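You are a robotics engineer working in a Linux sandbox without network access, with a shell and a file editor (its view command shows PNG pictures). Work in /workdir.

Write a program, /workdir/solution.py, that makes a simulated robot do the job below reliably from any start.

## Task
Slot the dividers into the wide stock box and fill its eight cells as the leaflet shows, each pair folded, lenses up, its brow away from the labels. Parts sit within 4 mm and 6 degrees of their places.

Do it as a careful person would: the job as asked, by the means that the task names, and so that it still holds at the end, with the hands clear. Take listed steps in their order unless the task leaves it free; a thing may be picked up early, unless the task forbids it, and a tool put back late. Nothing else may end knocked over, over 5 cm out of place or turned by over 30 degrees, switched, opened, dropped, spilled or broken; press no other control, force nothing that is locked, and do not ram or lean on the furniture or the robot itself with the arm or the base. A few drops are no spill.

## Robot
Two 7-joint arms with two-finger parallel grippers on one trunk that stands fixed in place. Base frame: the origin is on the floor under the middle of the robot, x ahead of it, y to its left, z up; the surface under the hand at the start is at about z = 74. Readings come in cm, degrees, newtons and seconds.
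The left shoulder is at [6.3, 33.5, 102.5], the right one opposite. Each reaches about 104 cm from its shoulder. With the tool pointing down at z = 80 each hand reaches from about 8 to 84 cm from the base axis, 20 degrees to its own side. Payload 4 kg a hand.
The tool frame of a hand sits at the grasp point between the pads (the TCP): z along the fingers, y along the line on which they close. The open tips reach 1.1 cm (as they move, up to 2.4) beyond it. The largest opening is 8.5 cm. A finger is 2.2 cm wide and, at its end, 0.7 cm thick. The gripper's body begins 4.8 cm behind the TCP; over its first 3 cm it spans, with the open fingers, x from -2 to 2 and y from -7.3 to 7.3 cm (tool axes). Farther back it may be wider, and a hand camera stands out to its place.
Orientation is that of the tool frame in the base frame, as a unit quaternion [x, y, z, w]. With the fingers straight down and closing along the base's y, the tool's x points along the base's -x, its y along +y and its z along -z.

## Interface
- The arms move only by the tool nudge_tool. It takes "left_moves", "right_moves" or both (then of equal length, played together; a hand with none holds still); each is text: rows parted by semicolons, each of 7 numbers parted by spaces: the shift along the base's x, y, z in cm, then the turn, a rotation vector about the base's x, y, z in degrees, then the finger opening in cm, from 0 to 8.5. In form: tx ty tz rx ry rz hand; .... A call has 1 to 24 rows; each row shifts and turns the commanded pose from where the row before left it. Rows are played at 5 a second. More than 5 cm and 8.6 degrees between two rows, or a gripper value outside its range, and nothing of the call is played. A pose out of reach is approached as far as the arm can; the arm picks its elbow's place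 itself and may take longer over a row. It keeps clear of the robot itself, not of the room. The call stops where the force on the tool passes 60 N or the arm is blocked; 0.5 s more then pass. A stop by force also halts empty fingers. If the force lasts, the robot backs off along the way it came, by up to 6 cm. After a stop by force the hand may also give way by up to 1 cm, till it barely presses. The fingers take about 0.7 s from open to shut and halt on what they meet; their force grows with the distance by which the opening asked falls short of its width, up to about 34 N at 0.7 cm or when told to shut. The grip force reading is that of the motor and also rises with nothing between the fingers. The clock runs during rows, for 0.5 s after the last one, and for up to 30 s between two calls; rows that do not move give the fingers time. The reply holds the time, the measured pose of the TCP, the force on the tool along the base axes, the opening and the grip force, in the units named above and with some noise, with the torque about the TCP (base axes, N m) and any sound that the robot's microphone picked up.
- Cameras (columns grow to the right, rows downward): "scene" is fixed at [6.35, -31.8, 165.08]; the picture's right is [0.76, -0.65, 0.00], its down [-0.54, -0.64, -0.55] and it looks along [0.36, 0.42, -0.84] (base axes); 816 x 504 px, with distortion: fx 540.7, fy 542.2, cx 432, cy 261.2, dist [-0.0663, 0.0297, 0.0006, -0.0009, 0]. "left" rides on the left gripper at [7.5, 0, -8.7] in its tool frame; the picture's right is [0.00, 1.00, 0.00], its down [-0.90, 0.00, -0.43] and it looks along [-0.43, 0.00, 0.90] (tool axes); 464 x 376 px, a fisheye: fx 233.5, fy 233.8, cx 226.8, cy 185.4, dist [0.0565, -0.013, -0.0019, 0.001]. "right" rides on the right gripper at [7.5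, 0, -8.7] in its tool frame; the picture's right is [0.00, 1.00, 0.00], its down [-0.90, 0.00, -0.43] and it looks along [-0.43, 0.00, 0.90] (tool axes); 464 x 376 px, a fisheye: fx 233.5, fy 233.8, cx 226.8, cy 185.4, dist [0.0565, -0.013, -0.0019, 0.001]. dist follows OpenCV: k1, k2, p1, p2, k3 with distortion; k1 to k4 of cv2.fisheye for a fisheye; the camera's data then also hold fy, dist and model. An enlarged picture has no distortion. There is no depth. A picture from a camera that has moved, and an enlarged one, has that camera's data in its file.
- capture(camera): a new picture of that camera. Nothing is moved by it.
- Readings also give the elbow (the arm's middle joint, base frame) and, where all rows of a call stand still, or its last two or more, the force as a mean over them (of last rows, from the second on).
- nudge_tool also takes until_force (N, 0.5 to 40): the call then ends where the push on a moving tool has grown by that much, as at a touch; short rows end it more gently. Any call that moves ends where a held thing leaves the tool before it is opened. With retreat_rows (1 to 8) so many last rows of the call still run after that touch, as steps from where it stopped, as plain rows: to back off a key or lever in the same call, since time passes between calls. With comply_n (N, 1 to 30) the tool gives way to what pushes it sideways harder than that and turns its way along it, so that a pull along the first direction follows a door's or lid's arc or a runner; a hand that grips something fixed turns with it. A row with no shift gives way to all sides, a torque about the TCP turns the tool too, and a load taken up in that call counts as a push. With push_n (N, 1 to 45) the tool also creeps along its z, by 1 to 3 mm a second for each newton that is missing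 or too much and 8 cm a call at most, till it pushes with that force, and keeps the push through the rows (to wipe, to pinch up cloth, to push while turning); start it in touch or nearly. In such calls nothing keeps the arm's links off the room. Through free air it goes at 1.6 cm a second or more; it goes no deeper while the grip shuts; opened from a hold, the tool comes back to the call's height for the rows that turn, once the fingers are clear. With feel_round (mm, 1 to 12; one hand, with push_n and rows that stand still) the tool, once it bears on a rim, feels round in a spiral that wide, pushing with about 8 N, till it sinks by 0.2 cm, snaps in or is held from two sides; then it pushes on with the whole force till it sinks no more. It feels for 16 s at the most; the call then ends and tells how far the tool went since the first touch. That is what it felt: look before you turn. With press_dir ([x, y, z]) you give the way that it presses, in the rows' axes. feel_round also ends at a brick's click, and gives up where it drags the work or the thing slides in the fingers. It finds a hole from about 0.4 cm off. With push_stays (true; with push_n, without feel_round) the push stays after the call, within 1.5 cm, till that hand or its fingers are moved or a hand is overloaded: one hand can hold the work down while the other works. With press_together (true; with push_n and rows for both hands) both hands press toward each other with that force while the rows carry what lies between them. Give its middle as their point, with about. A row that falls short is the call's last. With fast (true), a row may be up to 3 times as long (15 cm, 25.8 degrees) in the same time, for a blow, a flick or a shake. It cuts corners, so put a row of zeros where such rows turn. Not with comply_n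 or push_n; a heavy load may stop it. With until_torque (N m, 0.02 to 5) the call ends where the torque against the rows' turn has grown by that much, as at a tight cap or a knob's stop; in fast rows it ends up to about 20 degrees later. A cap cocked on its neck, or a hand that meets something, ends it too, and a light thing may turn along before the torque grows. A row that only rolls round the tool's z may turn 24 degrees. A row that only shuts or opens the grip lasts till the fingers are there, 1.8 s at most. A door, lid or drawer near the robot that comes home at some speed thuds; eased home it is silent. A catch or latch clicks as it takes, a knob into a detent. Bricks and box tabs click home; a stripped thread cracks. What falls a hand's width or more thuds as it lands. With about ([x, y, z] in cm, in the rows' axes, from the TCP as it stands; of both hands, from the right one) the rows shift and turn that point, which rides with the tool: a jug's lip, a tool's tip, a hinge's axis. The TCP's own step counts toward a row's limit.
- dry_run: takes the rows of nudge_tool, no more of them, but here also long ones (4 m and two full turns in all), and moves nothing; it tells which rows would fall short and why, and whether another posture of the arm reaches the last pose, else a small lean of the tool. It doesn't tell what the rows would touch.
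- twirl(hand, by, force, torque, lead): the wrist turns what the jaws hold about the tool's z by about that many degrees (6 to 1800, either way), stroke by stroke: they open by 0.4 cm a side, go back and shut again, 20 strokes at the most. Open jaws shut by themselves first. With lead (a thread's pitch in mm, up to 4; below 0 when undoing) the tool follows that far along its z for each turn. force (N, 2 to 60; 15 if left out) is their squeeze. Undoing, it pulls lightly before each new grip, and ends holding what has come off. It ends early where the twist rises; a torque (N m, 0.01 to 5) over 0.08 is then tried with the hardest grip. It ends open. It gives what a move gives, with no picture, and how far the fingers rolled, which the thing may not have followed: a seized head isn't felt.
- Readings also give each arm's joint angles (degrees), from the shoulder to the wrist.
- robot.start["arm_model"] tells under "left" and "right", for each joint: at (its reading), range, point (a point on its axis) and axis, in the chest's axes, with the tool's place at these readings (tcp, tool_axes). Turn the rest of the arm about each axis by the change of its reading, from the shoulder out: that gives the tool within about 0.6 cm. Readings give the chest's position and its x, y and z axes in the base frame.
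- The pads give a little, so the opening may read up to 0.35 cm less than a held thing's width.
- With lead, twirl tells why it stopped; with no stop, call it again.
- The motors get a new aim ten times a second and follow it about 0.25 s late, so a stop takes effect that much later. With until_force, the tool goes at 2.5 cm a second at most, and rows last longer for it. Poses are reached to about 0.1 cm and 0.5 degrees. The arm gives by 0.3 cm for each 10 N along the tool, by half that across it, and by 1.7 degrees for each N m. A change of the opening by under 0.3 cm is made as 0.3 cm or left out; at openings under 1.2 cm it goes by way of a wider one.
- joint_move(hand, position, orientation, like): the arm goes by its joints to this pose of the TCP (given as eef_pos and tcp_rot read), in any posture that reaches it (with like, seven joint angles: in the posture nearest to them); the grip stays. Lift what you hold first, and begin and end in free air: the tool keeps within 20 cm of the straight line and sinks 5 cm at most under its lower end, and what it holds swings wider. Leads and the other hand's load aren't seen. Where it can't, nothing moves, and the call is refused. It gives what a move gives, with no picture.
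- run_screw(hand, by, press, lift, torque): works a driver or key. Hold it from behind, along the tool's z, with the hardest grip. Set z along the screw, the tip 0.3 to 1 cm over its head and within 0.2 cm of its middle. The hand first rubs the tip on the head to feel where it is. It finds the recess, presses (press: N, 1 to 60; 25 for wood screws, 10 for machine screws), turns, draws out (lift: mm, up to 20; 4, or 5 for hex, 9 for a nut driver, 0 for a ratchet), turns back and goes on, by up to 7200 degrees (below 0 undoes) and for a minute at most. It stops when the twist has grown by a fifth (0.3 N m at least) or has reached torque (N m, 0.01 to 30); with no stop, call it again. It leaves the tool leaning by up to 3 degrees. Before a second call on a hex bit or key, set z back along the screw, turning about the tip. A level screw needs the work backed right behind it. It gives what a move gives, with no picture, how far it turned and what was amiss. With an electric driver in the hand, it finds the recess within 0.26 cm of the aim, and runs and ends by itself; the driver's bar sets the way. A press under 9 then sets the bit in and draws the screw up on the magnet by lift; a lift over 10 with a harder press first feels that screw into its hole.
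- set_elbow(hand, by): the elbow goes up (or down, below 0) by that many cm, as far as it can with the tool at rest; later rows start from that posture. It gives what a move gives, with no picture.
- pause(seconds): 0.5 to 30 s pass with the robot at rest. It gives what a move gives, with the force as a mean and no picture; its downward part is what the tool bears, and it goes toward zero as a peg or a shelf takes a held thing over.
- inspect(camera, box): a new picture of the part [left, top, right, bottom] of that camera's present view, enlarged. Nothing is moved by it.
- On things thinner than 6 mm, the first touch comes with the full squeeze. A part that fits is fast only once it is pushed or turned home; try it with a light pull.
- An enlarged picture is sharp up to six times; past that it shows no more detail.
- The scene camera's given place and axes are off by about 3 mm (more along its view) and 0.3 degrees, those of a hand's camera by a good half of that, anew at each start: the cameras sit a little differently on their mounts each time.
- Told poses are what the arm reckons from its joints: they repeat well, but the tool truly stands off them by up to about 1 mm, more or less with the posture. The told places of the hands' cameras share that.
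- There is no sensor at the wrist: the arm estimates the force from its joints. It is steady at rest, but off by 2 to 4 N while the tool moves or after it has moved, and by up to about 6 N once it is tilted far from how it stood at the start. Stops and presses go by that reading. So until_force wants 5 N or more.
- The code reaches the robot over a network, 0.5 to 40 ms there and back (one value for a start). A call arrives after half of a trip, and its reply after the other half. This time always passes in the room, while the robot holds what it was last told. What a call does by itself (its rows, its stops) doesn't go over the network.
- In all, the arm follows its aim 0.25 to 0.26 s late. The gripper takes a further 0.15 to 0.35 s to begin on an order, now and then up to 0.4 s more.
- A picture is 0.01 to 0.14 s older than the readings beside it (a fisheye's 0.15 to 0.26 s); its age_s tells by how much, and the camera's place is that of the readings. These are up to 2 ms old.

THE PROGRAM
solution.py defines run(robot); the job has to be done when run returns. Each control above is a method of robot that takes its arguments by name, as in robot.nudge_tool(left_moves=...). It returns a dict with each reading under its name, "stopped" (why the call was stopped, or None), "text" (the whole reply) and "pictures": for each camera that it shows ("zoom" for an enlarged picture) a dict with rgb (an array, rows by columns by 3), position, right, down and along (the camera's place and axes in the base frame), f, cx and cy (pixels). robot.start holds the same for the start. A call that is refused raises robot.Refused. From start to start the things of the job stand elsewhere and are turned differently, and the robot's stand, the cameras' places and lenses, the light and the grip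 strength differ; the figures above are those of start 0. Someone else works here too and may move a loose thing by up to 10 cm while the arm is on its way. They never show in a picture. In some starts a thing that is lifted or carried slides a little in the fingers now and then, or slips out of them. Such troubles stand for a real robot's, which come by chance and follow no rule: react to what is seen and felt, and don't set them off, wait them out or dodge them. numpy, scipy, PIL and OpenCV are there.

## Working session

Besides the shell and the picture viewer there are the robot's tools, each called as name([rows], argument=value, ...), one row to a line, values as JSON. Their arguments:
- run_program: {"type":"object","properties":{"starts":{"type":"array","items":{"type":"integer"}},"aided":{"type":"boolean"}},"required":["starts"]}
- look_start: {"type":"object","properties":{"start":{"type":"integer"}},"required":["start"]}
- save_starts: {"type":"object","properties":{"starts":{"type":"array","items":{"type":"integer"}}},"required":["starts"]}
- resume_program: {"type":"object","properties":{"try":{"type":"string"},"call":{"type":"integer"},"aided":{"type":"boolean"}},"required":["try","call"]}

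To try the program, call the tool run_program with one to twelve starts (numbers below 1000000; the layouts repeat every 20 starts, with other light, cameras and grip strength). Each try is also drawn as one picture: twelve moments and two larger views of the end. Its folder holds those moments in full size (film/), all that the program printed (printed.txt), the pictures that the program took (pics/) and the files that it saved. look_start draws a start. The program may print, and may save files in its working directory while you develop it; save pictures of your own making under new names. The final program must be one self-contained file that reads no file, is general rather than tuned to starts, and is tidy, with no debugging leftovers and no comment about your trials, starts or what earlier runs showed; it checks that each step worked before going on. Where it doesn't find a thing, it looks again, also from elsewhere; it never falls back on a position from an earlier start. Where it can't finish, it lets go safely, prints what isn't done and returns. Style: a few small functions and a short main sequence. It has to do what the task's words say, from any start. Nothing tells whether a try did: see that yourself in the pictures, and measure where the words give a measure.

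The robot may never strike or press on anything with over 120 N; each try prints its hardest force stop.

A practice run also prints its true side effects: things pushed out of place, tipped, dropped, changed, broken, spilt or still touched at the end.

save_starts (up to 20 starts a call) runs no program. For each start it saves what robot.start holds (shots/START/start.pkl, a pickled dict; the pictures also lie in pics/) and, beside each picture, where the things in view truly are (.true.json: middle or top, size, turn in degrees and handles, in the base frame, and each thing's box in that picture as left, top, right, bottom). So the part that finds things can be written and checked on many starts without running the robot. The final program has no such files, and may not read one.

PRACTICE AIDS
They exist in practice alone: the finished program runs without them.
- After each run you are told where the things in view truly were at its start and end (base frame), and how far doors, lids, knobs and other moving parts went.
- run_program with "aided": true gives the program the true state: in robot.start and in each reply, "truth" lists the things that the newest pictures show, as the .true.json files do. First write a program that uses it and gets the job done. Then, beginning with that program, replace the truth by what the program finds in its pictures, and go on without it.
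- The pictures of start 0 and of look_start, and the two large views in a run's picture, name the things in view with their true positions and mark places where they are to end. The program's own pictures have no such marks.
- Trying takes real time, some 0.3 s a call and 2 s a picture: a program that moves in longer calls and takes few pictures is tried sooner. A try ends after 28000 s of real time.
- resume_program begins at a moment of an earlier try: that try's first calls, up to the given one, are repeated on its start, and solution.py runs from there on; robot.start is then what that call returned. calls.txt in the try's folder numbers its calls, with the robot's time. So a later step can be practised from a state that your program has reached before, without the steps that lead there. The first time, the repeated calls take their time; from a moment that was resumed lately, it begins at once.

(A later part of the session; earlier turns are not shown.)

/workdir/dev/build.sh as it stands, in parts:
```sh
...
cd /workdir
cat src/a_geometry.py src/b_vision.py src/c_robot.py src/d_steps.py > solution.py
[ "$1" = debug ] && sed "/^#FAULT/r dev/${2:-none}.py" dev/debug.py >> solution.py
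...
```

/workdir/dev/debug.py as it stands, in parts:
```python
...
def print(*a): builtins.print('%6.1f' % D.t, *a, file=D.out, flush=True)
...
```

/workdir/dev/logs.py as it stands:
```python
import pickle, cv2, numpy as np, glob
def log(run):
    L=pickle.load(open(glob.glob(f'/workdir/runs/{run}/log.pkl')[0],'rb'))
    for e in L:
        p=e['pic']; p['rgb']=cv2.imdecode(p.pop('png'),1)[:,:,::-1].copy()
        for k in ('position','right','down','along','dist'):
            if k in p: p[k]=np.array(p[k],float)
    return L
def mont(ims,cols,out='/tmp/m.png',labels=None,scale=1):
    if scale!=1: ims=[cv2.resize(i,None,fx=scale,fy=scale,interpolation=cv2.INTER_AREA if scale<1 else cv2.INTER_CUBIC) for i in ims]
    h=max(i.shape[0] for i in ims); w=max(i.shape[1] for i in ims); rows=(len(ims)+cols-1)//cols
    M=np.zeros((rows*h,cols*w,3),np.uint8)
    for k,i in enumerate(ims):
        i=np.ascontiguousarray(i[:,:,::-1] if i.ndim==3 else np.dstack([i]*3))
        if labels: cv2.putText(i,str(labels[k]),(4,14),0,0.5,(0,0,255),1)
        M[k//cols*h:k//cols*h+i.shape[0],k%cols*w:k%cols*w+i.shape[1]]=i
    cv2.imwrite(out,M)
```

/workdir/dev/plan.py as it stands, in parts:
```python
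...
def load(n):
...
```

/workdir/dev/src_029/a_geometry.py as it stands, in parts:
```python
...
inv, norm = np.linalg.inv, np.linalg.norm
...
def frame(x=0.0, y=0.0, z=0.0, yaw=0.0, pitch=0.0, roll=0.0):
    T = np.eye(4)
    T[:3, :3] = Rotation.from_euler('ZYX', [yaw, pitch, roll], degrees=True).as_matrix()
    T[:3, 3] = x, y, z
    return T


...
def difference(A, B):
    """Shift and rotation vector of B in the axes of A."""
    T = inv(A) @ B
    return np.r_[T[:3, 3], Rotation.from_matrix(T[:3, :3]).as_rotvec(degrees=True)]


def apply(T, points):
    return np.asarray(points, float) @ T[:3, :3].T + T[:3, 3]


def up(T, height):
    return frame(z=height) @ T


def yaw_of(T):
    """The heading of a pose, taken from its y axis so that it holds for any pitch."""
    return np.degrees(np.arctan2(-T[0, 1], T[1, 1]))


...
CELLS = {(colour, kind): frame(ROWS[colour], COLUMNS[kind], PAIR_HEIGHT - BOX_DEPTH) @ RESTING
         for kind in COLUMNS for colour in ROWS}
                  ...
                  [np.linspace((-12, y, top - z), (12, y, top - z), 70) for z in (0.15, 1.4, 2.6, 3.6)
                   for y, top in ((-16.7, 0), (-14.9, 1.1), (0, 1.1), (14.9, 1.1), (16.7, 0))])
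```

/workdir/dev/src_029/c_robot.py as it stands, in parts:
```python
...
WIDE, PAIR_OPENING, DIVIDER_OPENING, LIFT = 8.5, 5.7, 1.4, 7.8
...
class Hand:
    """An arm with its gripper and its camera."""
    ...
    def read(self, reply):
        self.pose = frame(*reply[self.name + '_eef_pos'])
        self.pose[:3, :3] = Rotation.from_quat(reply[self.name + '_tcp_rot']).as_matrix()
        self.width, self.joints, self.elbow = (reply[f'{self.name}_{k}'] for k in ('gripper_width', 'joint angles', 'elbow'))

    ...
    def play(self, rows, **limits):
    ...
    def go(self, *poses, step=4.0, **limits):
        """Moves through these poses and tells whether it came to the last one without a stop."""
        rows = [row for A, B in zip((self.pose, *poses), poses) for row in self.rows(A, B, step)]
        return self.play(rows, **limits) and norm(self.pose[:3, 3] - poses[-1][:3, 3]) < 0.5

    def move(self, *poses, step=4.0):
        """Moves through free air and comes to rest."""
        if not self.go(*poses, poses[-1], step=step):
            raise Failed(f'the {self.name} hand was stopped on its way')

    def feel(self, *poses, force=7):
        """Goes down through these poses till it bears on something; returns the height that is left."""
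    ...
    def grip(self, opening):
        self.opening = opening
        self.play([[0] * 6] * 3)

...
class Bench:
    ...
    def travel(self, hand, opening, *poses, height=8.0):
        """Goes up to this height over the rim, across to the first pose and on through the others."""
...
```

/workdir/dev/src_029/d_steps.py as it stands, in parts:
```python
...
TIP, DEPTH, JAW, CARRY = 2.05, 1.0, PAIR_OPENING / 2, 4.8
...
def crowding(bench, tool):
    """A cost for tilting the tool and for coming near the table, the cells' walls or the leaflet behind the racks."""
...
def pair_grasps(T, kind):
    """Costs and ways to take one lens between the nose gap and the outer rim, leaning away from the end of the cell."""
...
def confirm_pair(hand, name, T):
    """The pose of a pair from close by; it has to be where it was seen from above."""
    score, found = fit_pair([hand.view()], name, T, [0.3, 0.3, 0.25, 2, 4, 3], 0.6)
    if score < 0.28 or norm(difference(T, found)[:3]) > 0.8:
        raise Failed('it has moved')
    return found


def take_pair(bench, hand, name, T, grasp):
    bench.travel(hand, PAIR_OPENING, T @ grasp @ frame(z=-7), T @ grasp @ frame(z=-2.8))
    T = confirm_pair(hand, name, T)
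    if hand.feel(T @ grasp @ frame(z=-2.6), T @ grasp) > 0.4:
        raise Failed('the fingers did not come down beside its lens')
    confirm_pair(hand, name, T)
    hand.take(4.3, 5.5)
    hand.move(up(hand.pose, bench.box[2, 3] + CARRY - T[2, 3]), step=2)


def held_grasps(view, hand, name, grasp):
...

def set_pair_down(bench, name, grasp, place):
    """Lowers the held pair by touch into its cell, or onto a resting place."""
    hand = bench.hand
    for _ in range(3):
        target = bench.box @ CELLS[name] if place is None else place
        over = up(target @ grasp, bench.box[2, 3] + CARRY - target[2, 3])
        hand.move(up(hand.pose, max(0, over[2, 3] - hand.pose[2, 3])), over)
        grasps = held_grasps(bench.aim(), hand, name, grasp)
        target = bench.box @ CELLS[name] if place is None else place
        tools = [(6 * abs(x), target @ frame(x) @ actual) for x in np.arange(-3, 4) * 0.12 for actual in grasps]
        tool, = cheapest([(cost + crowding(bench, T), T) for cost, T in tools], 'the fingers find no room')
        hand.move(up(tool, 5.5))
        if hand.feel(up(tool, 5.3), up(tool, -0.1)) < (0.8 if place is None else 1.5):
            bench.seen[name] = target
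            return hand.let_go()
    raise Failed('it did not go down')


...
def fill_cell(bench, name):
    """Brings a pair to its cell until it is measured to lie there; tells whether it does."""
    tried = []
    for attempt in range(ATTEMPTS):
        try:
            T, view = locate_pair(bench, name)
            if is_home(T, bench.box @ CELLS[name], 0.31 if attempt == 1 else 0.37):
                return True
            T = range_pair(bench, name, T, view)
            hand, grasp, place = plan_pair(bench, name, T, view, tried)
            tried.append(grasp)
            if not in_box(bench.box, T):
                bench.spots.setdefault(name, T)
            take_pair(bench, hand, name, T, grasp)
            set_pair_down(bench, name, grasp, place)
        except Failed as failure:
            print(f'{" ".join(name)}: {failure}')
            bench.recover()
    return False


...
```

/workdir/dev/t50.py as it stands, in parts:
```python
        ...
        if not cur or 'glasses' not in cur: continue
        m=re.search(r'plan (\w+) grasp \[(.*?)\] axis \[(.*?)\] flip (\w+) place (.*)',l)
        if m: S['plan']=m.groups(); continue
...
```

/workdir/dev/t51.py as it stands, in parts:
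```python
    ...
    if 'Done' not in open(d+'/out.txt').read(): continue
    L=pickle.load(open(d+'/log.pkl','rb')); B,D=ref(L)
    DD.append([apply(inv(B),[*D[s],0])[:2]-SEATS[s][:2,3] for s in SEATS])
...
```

```bash
cd /workdir; cat > /tmp/a.py <<'E'
exec(open('/workdir/dev/com.py').read())
for r in ('029_start136','028_start111'):
  L=log(r)
  for i,e in enumerate(L[:-1]):
    if 'glasses' not in (e['cur'] or ''): continue
    d=[t['centre'][:2] for t in e['truth'] if 'divider' in t['name']]
    if 'support' in e: print(i,e['cur'],e['tag'],e['hand'],L[i+1]['box'][:2,3],'%.2f'%yaw_of(L[i+1]['box']),sorted(d,key=lambda c:c[1]))
E
python /tmp/a.py | cut -c1-190
```

```text
50 blue sunglasses set_pair_down left [55.02  3.45] -0.35 [[54.9, -11.5], [49.1, 3.4], [55.0, 3.4], [55.0, 3.4], [60.9, 3.4], [55.0, 18.3]]
51 blue sunglasses locate_pair left [55.03  3.42] -0.43 [[54.9, -11.4], [49.1, 3.4], [55.0, 3.4], [60.9, 3.4], [55.0, 3.5], [55.0, 18.3]]
56 green sunglasses set_pair_down right [55.09  3.56] -0.50 [[54.9, -11.4], [49.1, 3.4], [55.0, 3.4], [60.9, 3.4], [55.0, 3.5], [55.0, 18.3]]
57 green sunglasses locate_pair right [55.01  3.64] -0.32 [[54.9, -11.3], [49.1, 3.6], [55.0, 3.6], [55.0, 3.6], [60.9, 3.6], [55.0, 18.5]]
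62 yellow sunglasses set_pair_down left [55.01  3.64] -0.32 [[54.9, -11.3], [49.1, 3.6], [55.0, 3.6], [55.0, 3.6], [60.9, 3.6], [55.0, 18.5]]
63 yellow sunglasses locate_pair left [55.01  3.67] -0.40 [[54.9, -11.2], [60.9, 3.6], [49.1, 3.7], [55.0, 3.7], [55.0, 3.7], [55.0, 18.5]]
68 red sunglasses set_pair_down right [55.01  3.67] -0.40 [[54.9, -11.2], [60.9, 3.6], [49.1, 3.7], [55.0, 3.7], [55.0, 3.7], [55.0, 18.5]]
69 red sunglasses locate_pair right [55.11  3.65] -0.42 [[54.9, -11.2], [60.9, 3.6], [49.1, 3.7], [55.0, 3.7], [55.0, 3.7], [55.0, 18.5]]
74 blue reading glasses set_pair_down right [55.08  3.71] -0.33 [[54.9, -11.2], [60.9, 3.6], [49.1, 3.7], [55.0, 3.7], [55.0, 3.7], [55.0, 18.5]]
75 blue reading glasses locate_pair right [55.01  3.73] -0.35 [[54.9, -11.2], [55.0, 3.6], [55.0, 3.7], [60.9, 3.7], [49.1, 3.8], [55.0, 18.5]]
80 green reading glasses set_pair_down left [54.92  3.61] -0.47 [[54.9, -11.2], [55.0, 3.6], [55.0, 3.7], [60.9, 3.7], [49.1, 3.8], [55.0, 18.5]]
81 green reading glasses locate_pair left [54.84  3.61] -0.41 [[54.9, -11.1], [55.0, 3.7], [55.0, 3.7], [60.9, 3.7], [49.1, 3.8], [55.0, 18.6]]
86 yellow reading glasses set_pair_down right [54.99  3.79] -0.22 [[54.9, -11.1], [55.0, 3.7], [55.0, 3.7], [60.9, 3.7], [49.1, 3.8], [55.0, 18.6]]
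87 yellow reading glasses locate_pair right [55.13  3.77] -0.48 [[54.9, -11.0], [55.0, 3.8], [55.0, 3.8], [60.9, 3.8], [49.1, 3.9], [55.0, 18.7]]
92 red reading glasses set_pair_down left [54.91  3.72] -0.48 [[54.9, -11.0], [55.0, 3.8], [55.0, 3.8], [60.9, 3.8], [49.1, 3.9], [55.0, 18.7]]
93 red reading glasses locate_pair left [54.92  3.79] -0.53 [[54.9, -11.0], [55.0, 3.8], [55.0, 3.8], [60.9, 3.8], [49.1, 3.9], [55.0, 18.7]]
94 blue sunglasses locate_pair left [54.95  3.9 ] -0.44 [[54.9, -11.0], [55.0, 3.8], [55.0, 3.8], [60.9, 3.8], [49.1, 3.9], [55.0, 18.7]]
95 green sunglasses locate_pair left [54.96  3.83] -0.55 [[54.9, -11.0], [55.0, 3.8], [55.0, 3.8], [60.9, 3.8], [49.1, 3.9], [55.0, 18.7]]
96 yellow sunglasses locate_pair left [54.94  3.8 ] -0.51 [[54.9, -11.0], [55.0, 3.8], [55.0, 3.8], [60.9, 3.8], [49.1, 3.9], [55.0, 18.7]]
97 red sunglasses locate_pair left [54.95  3.81] -0.50 [[54.9, -11.0], [55.0, 3.8], [55.0, 3.8], [60.9, 3.8], [49.1, 3.9], [55.0, 18.7]]
98 blue reading glasses locate_pair left [54.95  3.78] -0.48 [[54.9, -11.0], [55.0, 3.8], [55.0, 3.8], [60.9, 3.8], [49.1, 3.9], [55.0, 18.7]]
99 green reading glasses locate_pair left [54.92  3.83] -0.49 [[54.9, -11.0], [55.0, 3.8], [55.0, 3.8], [60.9, 3.8], [49.1, 3.9], [55.0, 18.7]]
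100 yellow reading glasses locate_pair left [54.92  3.84] -0.47 [[54.9, -11.0], [55.0, 3.8], [55.0, 3.8], [60.9, 3.8], [49.1, 3.9], [55.0, 18.7]]
50 blue sunglasses set_pair_down left [55.36 13.62] -0.96 [[55.0, -1.3], [61.2, 13.4], [55.3, 13.6], [55.3, 13.6], [49.4, 13.7], [55.6, 28.5]]
51 blue sunglasses locate_pair left [55.34 13.6 ] -0.93 [[55.0, -1.3], [61.2, 13.5], [55.3, 13.6], [55.3, 13.7], [49.4, 13.8], [55.6, 28.5]]
56 green sunglasses set_pair_down right [55.34 13.6 ] -0.93 [[55.0, -1.3], [61.2, 13.5], [55.3, 13.6], [55.3, 13.7], [49.4, 13.8], [55.6, 28.5]]
57 green sunglasses locate_pair right [55.27 13.76] -1.18 [[55.0, -1.1], [61.2, 13.7], [55.3, 13.8], [55.3, 13.8], [49.4, 13.9], [55.5, 28.6]]
58 green sunglasses range_pair right [55.33 13.78] -1.25 [[55.0, -1.1], [61.2, 13.7], [55.3, 13.8], [55.3, 13.8], [49.4, 13.9], [55.5, 28.6]]
61 green sunglasses set_pair_down left [55.3  13.79] -0.80 [[55.0, -1.1], [61.2, 13.7], [55.3, 13.8], [55.3, 13.8], [49.4, 13.9], [55.5, 28.6]]
62 green sunglasses locate_pair left [55.34 13.88] -0.92 [[55.0, -1.1], [61.2, 13.7], [55.3, 13.8], [55.2, 13.8], [49.4, 13.9], [55.5, 28.7]]
67 yellow sunglasses set_pair_down left [55.34 13.88] -0.92 [[55.0, -1.1], [61.2, 13.7], [55.3, 13.8], [55.2, 13.8], [49.4, 13.9], [55.5, 28.7]]
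68 yellow sunglasses locate_pair left [55.36 13.88] -1.01 [[55.0, -1.0], [61.2, 13.7], [55.2, 13.8], [55.3, 13.9], [49.3, 14.0], [55.5, 28.8]]
73 red sunglasses set_pair_down right [55.36 13.88] -1.01 [[55.0, -1.0], [61.2, 13.7], [55.2, 13.8], [55.3, 13.9], [49.3, 14.0], [55.5, 28.7]]
74 red sunglasses locate_pair right [55.13 13.83] -1.42 [[55.0, -1.0], [61.2, 13.8], [55.2, 13.9], [55.2, 13.9], [49.3, 14.0], [55.5, 28.7]]
79 blue reading glasses set_pair_down right [55.25 13.94] -1.37 [[55.0, -1.0], [61.2, 13.8], [55.2, 13.9], [55.2, 13.9], [49.3, 14.0], [55.5, 28.7]]
80 blue reading glasses locate_pair right [55.24 14.08] -1.20 [[55.0, -0.9], [61.2, 13.9], [55.2, 14.0], [55.2, 14.0], [49.3, 14.1], [55.5, 28.9]]
84 green reading glasses recover left [55.23 13.96] -0.76 [[55.0, -0.9], [61.2, 13.9], [55.2, 14.0], [55.2, 14.0], [49.3, 14.1], [55.5, 28.9]]
90 green reading glasses set_pair_down left [55.22 14.04] -0.79 [[55.0, -0.9], [61.2, 13.9], [55.2, 14.0], [55.2, 14.0], [49.3, 14.1], [55.5, 28.9]]
91 green reading glasses locate_pair left [55.22 14.15] -0.71 [[55.0, -0.7], [61.2, 14.0], [55.2, 14.1], [55.2, 14.1], [49.3, 14.2], [55.5, 29.1]]
96 yellow reading glasses set_pair_down right [55.22 14.17] -1.10 [[55.0, -0.7], [61.2, 14.0], [55.2, 14.1], [55.2, 14.1], [49.3, 14.2], [55.5, 29.1]]
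97 yellow reading glasses locate_pair right [55.26 14.22] -1.22 [[55.0, -0.7], [61.2, 14.0], [55.2, 14.1], [55.2, 14.2], [49.3, 14.3], [55.5, 29.0]]
107 red reading glasses set_pair_down left [55.22 14.18] -0.76 [[55.0, -0.7], [61.2, 14.0], [55.2, 14.1], [55.2, 14.2], [49.3, 14.3], [55.5, 29.0]]
108 red reading glasses locate_pair left [55.29 14.21] -0.80 [[55.0, -0.7], [61.2, 14.0], [55.2, 14.1], [55.2, 14.2], [49.3, 14.3], [55.5, 29.0]]
109 blue sunglasses locate_pair left [55.3  14.19] -0.82 [[55.0, -0.7], [61.2, 14.0], [55.2, 14.1], [55.2, 14.2], [49.3, 14.3], [55.5, 29.0]]
110 green sunglasses locate_pair left [55.29 14.21] -0.77 [[55.0, -0.7], [61.2, 14.0], [55.2, 14.1], [55.2, 14.2], [49.3, 14.3], [55.5, 29.0]]
111 yellow sunglasses locate_pair left [55.39 14.21] -0.81 [[55.0, -0.7], [61.2, 14.0], [55.2, 14.1], [55.2, 14.2], [49.3, 14.3], [55.5, 29.0]]
112 red sunglasses locate_pair left [55.27 14.19] -0.93 [[55.0, -0.7], [61.2, 14.0], [55.2, 14.1], [55.2, 14.2], [49.3, 14.3], [55.5, 29.0]]
113 blue reading glasses locate_pair left [55.26 14.18] -0.80 [[55.0, -0.7], [61.2, 14.0], [55.2, 14.1], [55.2, 14.2], [49.3, 14.3], [55.5, 29.0]]
114 green reading glasses locate_pair left [55.18 14.27] -0.74 [[55.0, -0.7], [61.2, 14.0], [55.2, 14.1], [55.2, 14.2], [49.3, 14.3], [55.5, 29.0]]
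115 yellow reading glasses locate_pair left [55.17 14.23] -0.71 [[55.0, -0.7], [61.2, 14.0], [55.2, 14.1], [55.2, 14.2], [49.3, 14.3], [55.5, 29.0]]
```

```bash
cd /workdir; cat > /tmp/a.py <<'E'
exec(open('/workdir/dev/com.py').read())
import pickle
L=log('029_start136'); J=pickle.load(open('/workdir/runs/029_start136/joints.pkl','rb'))
e=[e for e in L if e['tag']=='set_pair_down'][1]
print(e['call'])
for j in J:
    if e['call']-2<j[0]<e['call']+7: print(j[0],j[1],j[2],apply(inv(e['box']),j[3]),j[3],j[4],j[7])
E
python /tmp/a.py; sed -n 60,68p runs/029_start136/out.txt
```

```text
252
251 310.7 right [ 1.72 10.58  6.63] [56.83, 13.98, 85.15] [0.994, -0.004, 0.002, -0.105] [-1.2, 0.3, -0.4]
253 311.8 right [ 1.64 10.68  5.36] [56.75, 14.09, 83.88] [0.995, 0.0, -0.002, -0.103] [-1.6, 0.1, -0.8]
254 314.7 right [ 1.66 10.72 -0.09] [56.77, 14.13, 78.43] [0.995, 0.0, 0.003, -0.102] [-0.6, 1.0, 4.8]
255 316.0 right [ 1.68 10.74 -0.3 ] [56.79, 14.15, 78.22] [0.994, 0.0, 0.002, -0.105] [-0.4, 0.7, 1.8]
256 317.7 right [1.65 9.81 7.65] [56.76, 13.21, 86.17] [0.994, 0.0, 0.003, -0.105] [-2.1, 0.0, -0.5]
257 319.0 right [-2.19  7.65  8.87] [52.9, 11.08, 87.39] [0.993, -0.004, 0.12, 0.003] [-0.6, 1.8, 0.1]
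 291.7 == green sunglasses call 239
 297.9   located score 0.93 to cell [-2.05 -33.91 2.26 -0.48 -0.48 -5.62] err [0.03 -0.02 0.10 -0.06] tilt 4/5 box 
 299.5   range 0.91 [0.01 0.01 -0.06 -0.59 -1.64 0.13] err [0.04 -0.01 0.05 0.06] tilt 4/5
 299.5   plan right grasp [-1.30 3.40 0.44] axis [0.00 0.13 -0.99] flip False place None
 302.6   confirm 0.93 [-0.03 0.06 0.07 0.29 0.45 0.19] err [0.02 0.05 0.12 0.26] tilt 4/5
 304.4   confirm 0.92 [0.05 -0.08 -0.03 -0.31 -0.05 0.35] err [0.06 -0.03 0.08 0.61] tilt 4/5
 310.7   held score 0.90 [-0.08 0.02 0.03 -0.06 2.06 -0.63] w 5.0 err [0.01 0.05 0.10 0.17] tilt 5/5 box 
 314.7     feel left 0.15 w 5.0
 319.0   located score 0.88 to cell [-0.01 -0.13 0.30 0.49 0.03 0.89] err [-0.02 0.02 0.23 -0.43] tilt 5/5 box [0.01 0.04 -0.06 -0.32]
```

```bash
cd /workdir; cat src/a_geometry.py src/b_vision.py src/c_robot.py > solution.py; cat >> solution.py <<'E'

def run(robot):
    B=np.array([[1.0, 0.0066, -0.0002, 55.011], [-0.0066, 1.0, -0.0005, 3.467], [0.0002, 0.0005, 1.0, 78.2955], [0.0, 0.0, 0.0, 1.0]])
    robot.start['pictures']=robot.capture(camera='right')['pictures']
    h=Hand(robot,'right'); h.opening=0
    def snap(tag):
        r=robot.capture(camera='scene'); t=r['truth']
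        print(tag,[d['centre'][1] for d in t if 'divider' in d['name']],[d['centre'] for d in t if d['name']=='green sunglasses'],apply(inv(B),h.pose[:3,3]).round(2),h.width)
        cv2.imwrite('h_%s.png'%tag,robot.inspect(camera='right',box=[230,120,400,300])['pictures']['zoom']['rgb'][:,:,::-1])
    snap('0')
    T=h.pose.copy(); T[:3,3]=[56.77,14.13,78.28+0.1]
    for z in (3,2,1,0.5):
        h.move(up(T,z),step=0.8); snap('z%.1f'%z)
    print(h.feel(up(T,-0.1))); snap('down')
    h.grip(h.width+0.55); snap('open')
    h.go(h.pose@frame(z=-1),step=2); snap('back1')
    h.go(h.pose@frame(z=-1),step=2); snap('back2')
    h.go(h.pose@frame(z=-2),step=2); snap('back4')
E
```

```text
(no output)
```

resume_program(try="029_start136", call=253, aided=true)

```text
start 136: the program ran to its end; ended at 321 s after 30 calls; force stops 0; side effects: none; picture: runs/031_start136/film.png
truly, at the start (base frame, cm): brown divider middle [58.0, -34.7, 77.0], turned 0.0 degrees; white divider middle [70.1, 3.7, 77.0], turned -90.0 degrees; brown divider middle [58.0, -38.2, 77.0], turned 0.0 degrees; white divider middle [73.2, 3.7, 77.0], turned -90.0 degrees; brown divider middle [58.0, -41.7, 77.0], turned 0.0 degrees; white divider middle [76.3, 3.7, 77.0], turned -90.0 degrees; red sunglasses middle [72.3, -23.1, 76.2], turned -94.0 degrees; yellow sunglasses middle [47.4, 30.5, 76.2], turned -94.0 degrees; green sunglasses middle [55.7, -23.1, 76.2], turned -96.0 degrees; blue sunglasses middle [64.0, 30.5, 76.2], turned -96.0 degrees; red reading glasses middle [72.4, 30.5, 76.2], turned -85.0 degrees; yellow reading glasses middle [64.1, -23.1, 76.2], turned -88.0 degrees; green reading glasses middle [55.8, 30.5, 76.2], turned -88.0 degrees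; blue reading glasses middle [47.5, -23.1, 76.2], turned -85.0 degrees; right temple arm middle [47.9, -22.5, 75.7], turned to 87.6 degrees (shut 88.0, open 0.0); left temple arm middle [48.0, -23.5, 75.1], turned to 85.0 degrees (shut 85.0, open 0.0)
truly, at the end (base frame, cm): brown divider middle [55.0, 18.6, 77.4], turned 0.0 degrees; white divider middle [49.1, 3.7, 77.4], turned -90.0 degrees; brown divider middle [55.0, 3.7, 77.4], turned 0.0 degrees; white divider middle [55.0, 3.7, 77.4], turned -90.0 degrees; brown divider middle [54.9, -11.2, 77.4], turned 0.0 degrees; white divider middle [60.9, 3.7, 77.4], turned -90.0 degrees; red sunglasses middle [72.3, -23.1, 76.2], turned -94.0 degrees; yellow sunglasses middle [47.4, 30.5, 76.2], turned -94.0 degrees; green sunglasses middle [58.0, 11.0, 76.6], turned -90.0 degrees; blue sunglasses middle [64.0, 11.0, 76.6], turned -91.0 degrees; red reading glasses middle [72.3, 30.5, 76.2], turned -85.0 degrees; yellow reading glasses middle [64.1, -23.1, 76.2], turned -88.0 degrees; green reading glasses middle [55.7, 30.5, 76.2], turned -88.0 degrees; blue reading glasses middle [47.5, -23.1, 76.2], turned -85.0 degrees; right temple arm middle [58.8, 11.5, 76.1], turned to 87.7 degrees (shut 88.0, open 0.0); left temple arm middle [58.8, 10.6, 75.5], turned to 85.0 degrees (shut 85.0, open 0.0)
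truly, parts that move: right temple arm turns from 88 (shut) to 0 (open) degrees: 87.6 at the start, 87.5 to 87.7 on the way, 87.7 at the end; left temple arm turns from 85 (shut) to 0 (open) degrees: 85 at the start, 84.8 to 85 on the way, 85 at the end
0 [18.3, 3.4, 3.5, 3.4, -11.4, 3.4] [[58.0, 11.0, 82.0]] [ 1.67 10.64  5.55] 5.0
z3.0 [18.3, 3.4, 3.5, 3.4, -11.4, 3.4] [[58.1, 11.0, 79.6]] [ 1.75 10.69  3.13] 5.0
z2.0 [18.3, 3.4, 3.5, 3.4, -11.4, 3.4] [[58.0, 10.9, 78.5]] [ 1.67 10.64  2.  ] 5.0
z1.0 [18.3, 3.4, 3.5, 3.4, -11.4, 3.4] [[58.0, 11.1, 77.5]] [ 1.61 10.74  1.07] 5.0
z0.5 [18.3, 3.4, 3.5, 3.4, -11.4, 3.4] [[58.1, 10.9, 77.0]] [ 1.81 10.59  0.61] 5.0
0.15000000000000568
down [18.3, 3.4, 3.5, 3.4, -11.4, 3.4] [[58.0, 11.0, 76.6]] [ 1.69 10.74  0.13] 5.0
open [18.6, 3.7, 3.7, 3.7, -11.2, 3.7] [[58.0, 11.0, 76.6]] [ 1.65 10.7  -0.06] 5.56
back1 [18.6, 3.7, 3.7, 3.7, -11.2, 3.7] [[58.0, 11.0, 76.6]] [ 1.62 10.47  0.92] 5.56
back2 [18.6, 3.7, 3.7, 3.7, -11.2, 3.7] [[58.0, 11.0, 76.6]] [ 1.68 10.27  1.94] 5.56
back4 [18.6, 3.7, 3.7, 3.7, -11.2, 3.7] [[58.0, 11.0, 76.6]] [1.61 9.93 3.87] 5.56
```

```bash
cd /workdir/runs/031_start136; python -c "
import cv2,numpy as np
a=[cv2.imread('h_%s.png'%t) for t in ('z1.0','down','open')]
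print(a[0].shape)
cv2.imwrite('/tmp/m.png',cv2.resize((255*(np.hstack(a)/255.)**0.6).astype(np.uint8),None,fx=1600/3/a[0].shape[1],fy=1600/3/a[0].shape[1]))"
```

```text
(464, 464, 3)
```

View /tmp/m.png

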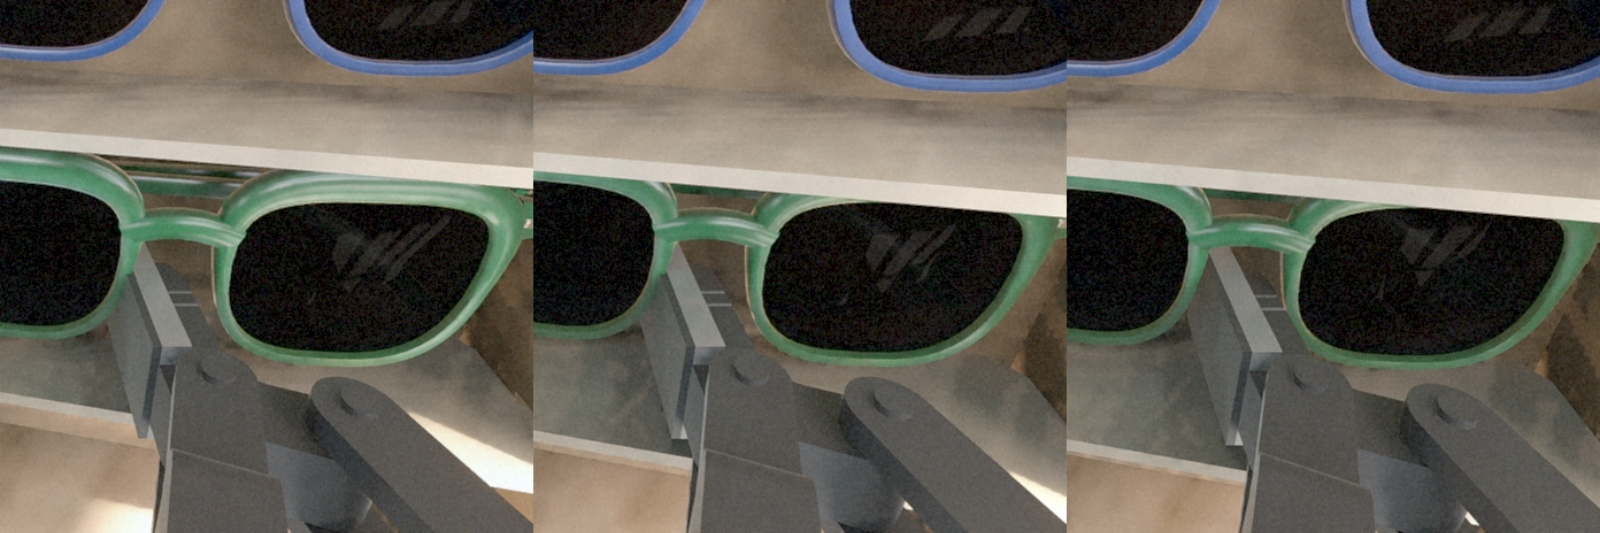

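```bash
cd /workdir; cat runs/02[2-9]_*/out.txt | grep "plan .* grasp .* axis" | sed 's/.*plan //; s/place (.*/place staged/' | awk '{$1=""; print}' | sort | uniq -c | sort -rn; grep -h -A6 "plan .* grasp \[\S* -3.* place None" runs/02[2-9]_*/out.txt | cut -c1-170 | head -40
```

```text
    234  grasp [-1.30 3.40 0.44] axis [0.00 0.13 -0.99] flip False place None
     25  grasp [-1.24 3.37 0.67] axis [-0.26 0.13 -0.96] flip False place None
     10  grasp [-1.30 3.39 0.64] axis [0.00 0.05 -1.00] flip False place None
      6  grasp [-0.80 3.40 0.44] axis [0.00 0.13 -0.99] flip False place None
      4  grasp [-1.30 3.40 0.44] axis [0.00 0.13 -0.99] flip True place None
      3  grasp [-1.30 3.41 0.51] axis [0.00 -0.21 -0.98] flip False place staged
      3  grasp [-0.91 3.38 0.86] axis [0.26 0.05 -0.96] flip False place None
      2  grasp [-0.90 3.40 0.50] axis [0.97 0.01 -0.26] flip False place staged
      1  grasp [-1.30 -3.40 0.44] axis [0.00 -0.13 -0.99] flip False place None
      1  grasp [-1.24 3.37 0.67] axis [-0.26 0.13 -0.96] flip True place None
      1  grasp [-1.19 3.38 0.86] axis [-0.26 0.05 -0.96] flip False place None
      1  grasp [-0.86 3.37 0.67] axis [0.26 0.13 -0.96] flip False place None
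      1  grasp [-0.78 3.40 0.46] axis [0.97 -0.05 -0.25] flip False place staged
      1  grasp [-0.74 3.37 0.67] axis [-0.26 0.13 -0.96] flip False place None
 552.1   plan right grasp [-1.30 -3.40 0.44] axis [0.00 -0.13 -0.99] flip False place None
 554.8   confirm 0.83 [0.00 -0.15 -0.17 -1.01 -1.70 0.43] err [0.03 -0.06 0.06 -0.18] tilt 4/5
 556.1     stop call 417 right [30.02, -2.5, 80.56] F [0.1, 0.5, 2.8] w 5.71 row 3 (right hand): the force on the tool changed by as much as was asked; the commanded pose
 557.3     stop call 418 right [30.02, -2.53, 80.57] F [1.5, -0.2, 2.7] w 5.71 row 3 (right hand): the force on the tool changed by as much as was asked; the commanded po
 557.3     feel left 2.68 w 5.71
 557.3 red reading glasses: the fingers did not come down beside its lens
 562.0   located score 0.90 to cell [0.34 0.02 0.45 0.74 -0.08 -0.03] err [0.04 -0.01 0.40 -0.68] tilt 5/5 box 
```

```bash
cd /workdir; cat src/a_geometry.py src/b_vision.py src/c_robot.py > solution.py; cat >> solution.py <<'E'

def run(robot):
    robot.start['pictures']=robot.capture(camera='right')['pictures']
    h=Hand(robot,'right'); h.opening=0
    P=h.pose[:3,3].copy(); rng=np.random.default_rng(0)
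    for i in range(26):
        d=np.array([0,0,1.0 if i%8<4 else -1.0]) if i<16 else np.zeros(3) if i<20 else np.array([1,1,1.])*(1 if i%2==0 else -1)
        h.play([[*d,0,0,0],[0]*6]); P+=d
        print(d,(h.pose[:3,3]-P).round(2))
    print(robot.nudge_tool(right_moves='0 0 0.5 0 0 0 0')['text'])
E
```

```text
(no output)
```

resume_program(try="029_start136", call=253, aided=true)

```text
start 136: the program ran to its end; ended at 336 s after 28 calls; force stops 0; side effects: stock sun green is still touched; picture: runs/032_start136/film.png
truly, at the start (base frame, cm): brown divider middle [58.0, -34.7, 77.0], turned 0.0 degrees; white divider middle [70.1, 3.7, 77.0], turned -90.0 degrees; brown divider middle [58.0, -38.2, 77.0], turned 0.0 degrees; white divider middle [73.2, 3.7, 77.0], turned -90.0 degrees; brown divider middle [58.0, -41.7, 77.0], turned 0.0 degrees; white divider middle [76.3, 3.7, 77.0], turned -90.0 degrees; red sunglasses middle [72.3, -23.1, 76.2], turned -94.0 degrees; yellow sunglasses middle [47.4, 30.5, 76.2], turned -94.0 degrees; green sunglasses middle [55.7, -23.1, 76.2], turned -96.0 degrees; blue sunglasses middle [64.0, 30.5, 76.2], turned -96.0 degrees; red reading glasses middle [72.4, 30.5, 76.2], turned -85.0 degrees; yellow reading glasses middle [64.1, -23.1, 76.2], turned -88.0 degrees; green reading glasses middle [55.8, 30.5, 76.2], turned -88.0 degrees; blue reading glasses middle [47.5, -23.1, 76.2], turned -85.0 degrees; right temple arm middle [47.9, -22.5, 75.7], turned to 87.6 degrees (shut 88.0, open 0.0); left temple arm middle [48.0, -23.5, 75.1], turned to 85.0 degrees (shut 85.0, open 0.0)
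truly, at the end (base frame, cm): brown divider middle [55.0, 18.3, 77.4], turned 0.0 degrees; white divider middle [49.1, 3.4, 77.4], turned -90.0 degrees; brown divider middle [55.0, 3.5, 77.4], turned 0.0 degrees; white divider middle [55.0, 3.4, 77.4], turned -90.0 degrees; brown divider middle [54.9, -11.4, 77.4], turned 0.0 degrees; white divider middle [60.9, 3.4, 77.4], turned -90.0 degrees; red sunglasses middle [72.3, -23.1, 76.2], turned -94.0 degrees; yellow sunglasses middle [47.4, 30.5, 76.2], turned -94.0 degrees; green sunglasses middle [58.0, 11.0, 82.5], turned -90.0 degrees; blue sunglasses middle [64.0, 10.8, 76.6], turned -91.0 degrees; red reading glasses middle [72.3, 30.5, 76.2], turned -85.0 degrees; yellow reading glasses middle [64.1, -23.1, 76.2], turned -88.0 degrees; green reading glasses middle [55.7, 30.5, 76.2], turned -88.0 degrees; blue reading glasses middle [47.5, -23.1, 76.2], turned -85.0 degrees; right temple arm middle [58.8, 11.5, 81.9], turned to 87.4 degrees (shut 88.0, open 0.0); left temple arm middle [58.8, 10.5, 81.3], turned to 84.5 degrees (shut 85.0, open 0.0)
truly, parts that move: right temple arm turns from 88 (shut) to 0 (open) degrees: 87.6 at the start, 87.4 to 87.6 on the way, 87.4 at the end; left temple arm turns from 85 (shut) to 0 (open) degrees: 85 at the start, 84.5 to 85 on the way, 84.5 at the end
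[0. 0. 1.] [ 0.01  0.02 -0.04]
[0. 0. 1.] [0.02 0.02 0.02]
[0. 0. 1.] [-0.01 -0.03 -0.05]
[0. 0. 1.] [ 0.02  0.   -0.03]
[ 0.  0. -1.] [0.04 0.01 0.01]
[ 0.  0. -1.] [-0.01  0.    0.03]
[ 0.  0. -1.] [0.01 0.02 0.  ]
[ 0.  0. -1.] [ 0.03  0.03 -0.03]
[0. 0. 1.] [ 0.    0.03 -0.02]
[0. 0. 1.] [-0.04 -0.01 -0.01]
[0. 0. 1.] [ 0.02  0.01 -0.03]
[0. 0. 1.] [ 0.01 -0.01  0.05]
[ 0.  0. -1.] [0.01 0.   0.01]
[ 0.  0. -1.] [ 0.03  0.04 -0.03]
[ 0.  0. -1.] [0.05 0.01 0.03]
[ 0.  0. -1.] [ 0.03  0.03 -0.02]
[0. 0. 0.] [ 0.03  0.03 -0.01]
[0. 0. 0.] [ 0.03  0.02 -0.01]
[0. 0. 0.] [ 0.03  0.02 -0.01]
[0. 0. 0.] [ 0.03  0.03 -0.01]
[1. 1. 1.] [ 0.03  0.   -0.01]
[-1. -1. -1.] [ 0.02 -0.03 -0.01]
[1. 1. 1.] [-0.01  0.01 -0.08]
[-1. -1. -1.] [0.   0.   0.01]
[1. 1. 1.] [ 0.    0.01 -0.03]
[-1. -1. -1.] [0.   0.01 0.01]
t: 336.2
left_eef_pos: [40.02, 45.48, 94.51]
left_tcp_rot: [1.0, 0.001, 0.0, -0.002]
left_ft_force: [-2.0, 0.6, -0.8]
left_torque: [-0.11, -0.16, -0.07]
left_gripper_width: 8.52
left_gripper_force: 0.2
left_joint angles: [-32.3, 15.0, -15.0, 110.0, 4.9, 55.5, 15.0]
left_elbow: [14.79, 39.18, 143.2]
right_eef_pos: [56.78, 14.1, 84.36]
right_tcp_rot: [0.995, 0.0, -0.002, -0.103]
right_ft_force: [-1.9, -0.8, 0.3]
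right_torque: [0.06, -0.18, -0.06]
right_gripper_width: 5.0
right_gripper_force: 21.2
right_joint angles: [35.9, 58.0, -7.1, 51.4, -3.6, 63.5, -37.9]
right_elbow: [35.2, -12.5, 124.9]
right joints allow a turn about the tool's z of: [150.0, -240.0]
chest position: [-0.0, 0.0, 102.47]
chest axes: [[1.0, 0.0, 0.0], [0.0, 1.0, 0.0], [0.0, 0.0, 1.0]]
```

```bash
cd /workdir; cat > /tmp/a.py <<'E'
exec(open('/workdir/dev/com.py').read())
import pickle,glob
A=[]
for d in sorted(glob.glob('/workdir/runs/02[89]_*')):
    L=pickle.load(open(d+'/log.pkl','rb')); J={j[0]:j for j in pickle.load(open(d+'/joints.pkl','rb'))}
    for e in L:
        if e['tag']=='set_pair_down':
            c=e['call']
            if all(c+i in J for i in (1,2,3)): A.append(np.r_[np.subtract(J[c+2][3],J[c+1][3])[:2],np.subtract(J[c+3][3],J[c+2][3])])
A=np.array(A); print(len(A),A.mean(0),A.std(0),np.median(abs(A),0))
E
python /tmp/a.py
```

```text
168 [ 0.02 -0.01 -0.01 -0.   -0.08] [0.08 0.09 0.03 0.03 0.08] [0.05 0.07 0.01 0.02 0.07]
```

```bash
cd /workdir; cat >> dev/t50.py <<'E'
a=np.array([x[3] for x in A])
for k in (0,1):
  for cols in ([6],[3],[3,6]):
    X=np.c_[np.ones(len(a)),a[:,np.add(cols,k)]-a[:,[k]]]
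    for y,n in ((a[:,9+k],'held'),(a[:,12+k],'final')):
        w=np.linalg.lstsq(X,y,rcond=None)[0]; print('xy'[k],cols,n,w,'%.3f -> %.3f'%(np.sqrt(np.mean(y**2)),np.std(y-X@w)))
E
python dev/t50.py 027 028 029 | tail -12
```

```text
x [6] held [0.02 0.38] 0.080 -> 0.072
x [6] final [-0.01 -0.3 ] 0.116 -> 0.112
x [3] held [0.02 0.53] 0.080 -> 0.071
x [3] final [-0.02 -0.5 ] 0.116 -> 0.111
x [3, 6] held [0.02 0.37 0.18] 0.080 -> 0.070
x [3, 6] final [-0.02 -0.47 -0.04] 0.116 -> 0.111
y [6] held [ 0.01 -0.05] 0.050 -> 0.050
y [6] final [-0.03  0.14] 0.121 -> 0.116
y [3] held [ 0.01 -0.11] 0.050 -> 0.050
y [3] final [-0.03  0.36] 0.121 -> 0.115
y [3, 6] held [ 0.01 -0.13  0.03] 0.050 -> 0.050
y [3, 6] final [-0.03  0.44 -0.1 ] 0.121 -> 0.115
```

```bash
cd /workdir; python - <<'E'
import re
p='src/d_steps.py'; s=open(p).read()
s=s.replace('''def take_pair(bench, hand, name, T, grasp):
    bench.travel(hand, PAIR_OPENING, T @ grasp @ frame(z=-7), T @ grasp @ frame(z=-2.8))
    T = confirm_pair(hand, name, T)
''','''def take_pair(bench, hand, name, ranged, grasp):
    """Lifts the pair and returns how far toward its brow the close view is likely to misplace it."""
    bench.travel(hand, PAIR_OPENING, ranged @ grasp @ frame(z=-7), ranged @ grasp @ frame(z=-2.8))
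    T = confirm_pair(hand, name, ranged)
''')
s=s.replace('''    hand.move(up(hand.pose, bench.box[2, 3] + CARRY - T[2, 3]), step=2)
''','''    hand.move(up(hand.pose, bench.box[2, 3] + CARRY - T[2, 3]), step=2)
    return np.clip(difference(ranged, T)[0] / 2, -0.12, 0.12)
''')
s=s.replace('def set_pair_down(bench, name, grasp, place):','def set_pair_down(bench, name, grasp, place, bias):')
s=s.replace("target @ frame(x) @ actual) for x","target @ frame(x + bias) @ actual) for x")
s=s.replace("up(tool, 5.3), up(tool, -0.1)) < (0.8 if place is None else 1.5)","up(tool, 5.3), tool) < (0.7 if place is None else 1.4)")
s=s.replace("0.31 if attempt == 1 else 0.37","0.28 + 0.015 * attempt if attempt else 0.37")
s=s.replace('''            take_pair(bench, hand, name, T, grasp)
            set_pair_down(bench, name, grasp, place)
''','''            bias = take_pair(bench, hand, name, T, grasp)
            set_pair_down(bench, name, grasp, place, bias)
            tried.pop()
''')
open(p,'w').write(s)
p='src/a_geometry.py'; s=open(p).read()
s=s.replace("((-16.7, 0), (-14.9, 1.1), (0, 1.1), (14.9, 1.1), (16.7, 0))","((-16.7, 0), (-14.7, 1.1), (-0.2, 1.1), (0.2, 1.1), (14.7, 1.1), (16.7, 0))")
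open(p,'w').write(s)
E
diff -r src dev/src_029; cat dev/fault_aim.py dev/fault_stop.py; cat > /tmp/a.py <<'E'
exec(open('/workdir/dev/com.py').read())
class B: box=frame(50,0,78.4)
for name in (('red','sunglasses'),('green','reading glasses')):
    o=sorted((c+crowding(B,B.box@CELLS[name]@g),c,i) for i,(c,g) in enumerate(pair_grasps(B.box@CELLS[name],name[1])))
    G=list(pair_grasps(B.box@CELLS[name],name[1]))
    for t,c,i in o[:60]:
        g=G[i][1]
        if g[0,0]>0: print(name[0],'%.2f %.2f'%(t,c),(g@frame(z=TIP-DEPTH))[:3,3],g[:3,2])
E
python /tmp/a.py
```

```text
diff -r src/a_geometry.py dev/src_029/a_geometry.py
125c125
<                    for y, top in ((-16.7, 0), (-14.7, 1.1), (-0.2, 1.1), (0.2, 1.1), (14.7, 1.1), (16.7, 0))])
---
>                    for y, top in ((-16.7, 0), (-14.9, 1.1), (0, 1.1), (14.9, 1.1), (16.7, 0))])
diff -r src/d_steps.py dev/src_029/d_steps.py
273,276c273,275
< def take_pair(bench, hand, name, ranged, grasp):
<     """Lifts the pair and returns how far toward its brow the close view is likely to misplace it."""
<     bench.travel(hand, PAIR_OPENING, ranged @ grasp @ frame(z=-7), ranged @ grasp @ frame(z=-2.8))
<     T = confirm_pair(hand, name, ranged)
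---
> def take_pair(bench, hand, name, T, grasp):
>     bench.travel(hand, PAIR_OPENING, T @ grasp @ frame(z=-7), T @ grasp @ frame(z=-2.8))
>     T = confirm_pair(hand, name, T)
282d280
<     return np.clip(difference(ranged, T)[0] / 2, -0.12, 0.12)
295c293
< def set_pair_down(bench, name, grasp, place, bias):
---
> def set_pair_down(bench, name, grasp, place):
304c302
<         tools = [(6 * abs(x), target @ frame(x + bias) @ actual) for x in np.arange(-3, 4) * 0.12 for actual in grasps]
---
>         tools = [(6 * abs(x), target @ frame(x) @ actual) for x in np.arange(-3, 4) * 0.12 for actual in grasps]
307c305
<         if hand.feel(up(tool, 5.3), tool) < (0.7 if place is None else 1.4):
---
>         if hand.feel(up(tool, 5.3), up(tool, -0.1)) < (0.8 if place is None else 1.5):
324c322
<             if is_home(T, bench.box @ CELLS[name], 0.28 + 0.015 * attempt if attempt else 0.37):
---
>             if is_home(T, bench.box @ CELLS[name], 0.31 if attempt == 1 else 0.37):
331,333c329,330
<             bias = take_pair(bench, hand, name, T, grasp)
<             set_pair_down(bench, name, grasp, place, bias)
<             tried.pop()
---
>             take_pair(bench, hand, name, T, grasp)
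>             set_pair_down(bench, name, grasp, place)
D.hit = set(); D.rng = np.random.default_rng()
def _spoil(r, b, *a):
    if 'divider' in D.cur and D.cur not in D.hit:
        D.hit.add(D.cur)
        e = D.rng.choice([-1, 1], 3) * [0.2, 0.27, 0.5]
        b.box = b.box @ frame(e[0], e[1], 0, e[2]); print('  SPOIL', e)
_wrap(Bench, 'aim', _spoil)
def _stop(b, k, p):
    if k == 'white': raise Cap()
_wrap(_G, 'slot_divider', before=_stop)
def _stop(*a): raise Cap()
_wrap(_G, 'fill_cell', before=_stop)
red 2.01 0.00 [-1.3   3.4   0.44] [ 0.    0.13 -0.99]
red 2.37 0.00 [-1.24  3.37  0.67] [-0.26  0.13 -0.96]
red 2.61 0.60 [-0.8   3.4   0.44] [ 0.    0.13 -0.99]
red 2.61 0.60 [-1.7   3.4   0.44] [ 0.    0.13 -0.99]
red 2.86 1.00 [-1.3   3.39  0.64] [ 0.    0.05 -1.  ]
red 2.96 0.00 [-1.36  3.37  0.67] [ 0.26  0.13 -0.96]
red 2.97 0.60 [-0.86  3.37  0.67] [ 0.26  0.13 -0.96]
red 2.97 0.60 [-0.74  3.37  0.67] [-0.26  0.13 -0.96]
red 2.97 0.60 [-1.64  3.37  0.67] [-0.26  0.13 -0.96]
red 3.32 1.00 [-1.41  3.38  0.86] [ 0.26  0.05 -0.96]
red 3.32 1.00 [-1.19  3.38  0.86] [-0.26  0.05 -0.96]
red 3.46 1.60 [-0.8   3.39  0.64] [ 0.    0.05 -1.  ]
red 3.46 1.60 [-1.7   3.39  0.64] [ 0.    0.05 -1.  ]
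red 3.60 0.00 [-1.08  3.35  0.83] [-0.5   0.11 -0.86]
red 3.81 0.60 [-1.48  3.35  0.83] [-0.5   0.11 -0.86]
red 3.92 1.60 [-0.91  3.38  0.86] [ 0.26  0.05 -0.96]
red 3.92 1.60 [-1.59  3.38  0.86] [-0.26  0.05 -0.96]
red 3.92 1.60 [-0.69  3.38  0.86] [-0.26  0.05 -0.96]
red 4.02 1.00 [-0.98  3.37  1.  ] [-0.5   0.05 -0.86]
red 4.62 1.60 [-1.38  3.37  1.  ] [-0.5   0.05 -0.86]
red 4.87 0.70 [-1.3  -3.4   0.44] [ 0.   -0.13 -0.99]
red 4.97 1.60 [-1.12  3.37  1.  ] [ 0.5   0.05 -0.86]
red 5.47 1.30 [-0.8  -3.4   0.44] [ 0.   -0.13 -0.99]
red 5.47 1.30 [-1.7  -3.4   0.44] [ 0.   -0.13 -0.99]
red 5.49 0.70 [-1.36 -3.37  0.67] [ 0.26 -0.13 -0.96]
red 5.49 0.70 [-1.24 -3.37  0.67] [-0.26 -0.13 -0.96]
red 5.53 2.51 [-0.48  3.37  1.  ] [-0.5   0.05 -0.86]
red 6.09 1.30 [-0.74 -3.37  0.67] [-0.26 -0.13 -0.96]
red 6.09 1.30 [-1.64 -3.37  0.67] [-0.26 -0.13 -0.96]
red 6.09 1.30 [-0.86 -3.37  0.67] [ 0.26 -0.13 -0.96]
green 2.01 0.00 [-1.3   3.4   0.44] [ 0.    0.13 -0.99]
green 2.37 0.00 [-1.24  3.37  0.67] [-0.26  0.13 -0.96]
green 2.61 0.60 [-0.8   3.4   0.44] [ 0.    0.13 -0.99]
green 2.61 0.60 [-1.7   3.4   0.44] [ 0.    0.13 -0.99]
green 2.86 1.00 [-1.3   3.39  0.64] [ 0.    0.05 -1.  ]
green 2.97 0.60 [-0.86  3.37  0.67] [ 0.26  0.13 -0.96]
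green 3.03 0.60 [-1.64  3.37  0.67] [-0.26  0.13 -0.96]
green 3.32 1.00 [-1.19  3.38  0.86] [-0.26  0.05 -0.96]
green 3.46 1.60 [-0.8   3.39  0.64] [ 0.    0.05 -1.  ]
green 3.46 1.60 [-1.7   3.39  0.64] [ 0.    0.05 -1.  ]
green 3.63 1.26 [-0.74  3.37  0.67] [-0.26  0.13 -0.96]
green 3.70 0.00 [-1.08  3.35  0.83] [-0.5   0.11 -0.86]
green 3.92 1.60 [-0.91  3.38  0.86] [ 0.26  0.05 -0.96]
green 4.02 1.00 [-0.98  3.37  1.  ] [-0.5   0.05 -0.86]
green 4.06 1.60 [-1.59  3.38  0.86] [-0.26  0.05 -0.96]
green 4.26 1.94 [-0.69  3.38  0.86] [-0.26  0.05 -0.96]
green 4.30 0.60 [-1.48  3.35  0.83] [-0.5   0.11 -0.86]
green 4.62 1.60 [-1.38  3.37  1.  ] [-0.5   0.05 -0.86]
green 4.87 0.70 [-1.3  -3.4   0.44] [ 0.   -0.13 -0.99]
green 5.47 1.30 [-0.8  -3.4   0.44] [ 0.   -0.13 -0.99]
green 5.47 1.30 [-1.7  -3.4   0.44] [ 0.   -0.13 -0.99]
green 5.49 0.70 [-1.24 -3.37  0.67] [-0.26 -0.13 -0.96]
green 6.09 1.30 [-1.64 -3.37  0.67] [-0.26 -0.13 -0.96]
green 6.09 1.30 [-0.86 -3.37  0.67] [ 0.26 -0.13 -0.96]
green 6.23 0.70 [-1.08 -3.35  0.83] [-0.5  -0.11 -0.86]
green 6.47 3.44 [-0.48  3.37  1.  ] [-0.5   0.05 -0.86]
green 6.75 1.96 [-0.74 -3.37  0.67] [-0.26 -0.13 -0.96]
green 6.83 1.30 [-1.48 -3.35  0.83] [-0.5  -0.11 -0.86]
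green 10.52 1.70 [-1.3  -3.39  0.64] [ 0.   -0.05 -1.  ]
green 11.12 2.30 [-0.8  -3.39  0.64] [ 0.   -0.05 -1.  ]
```

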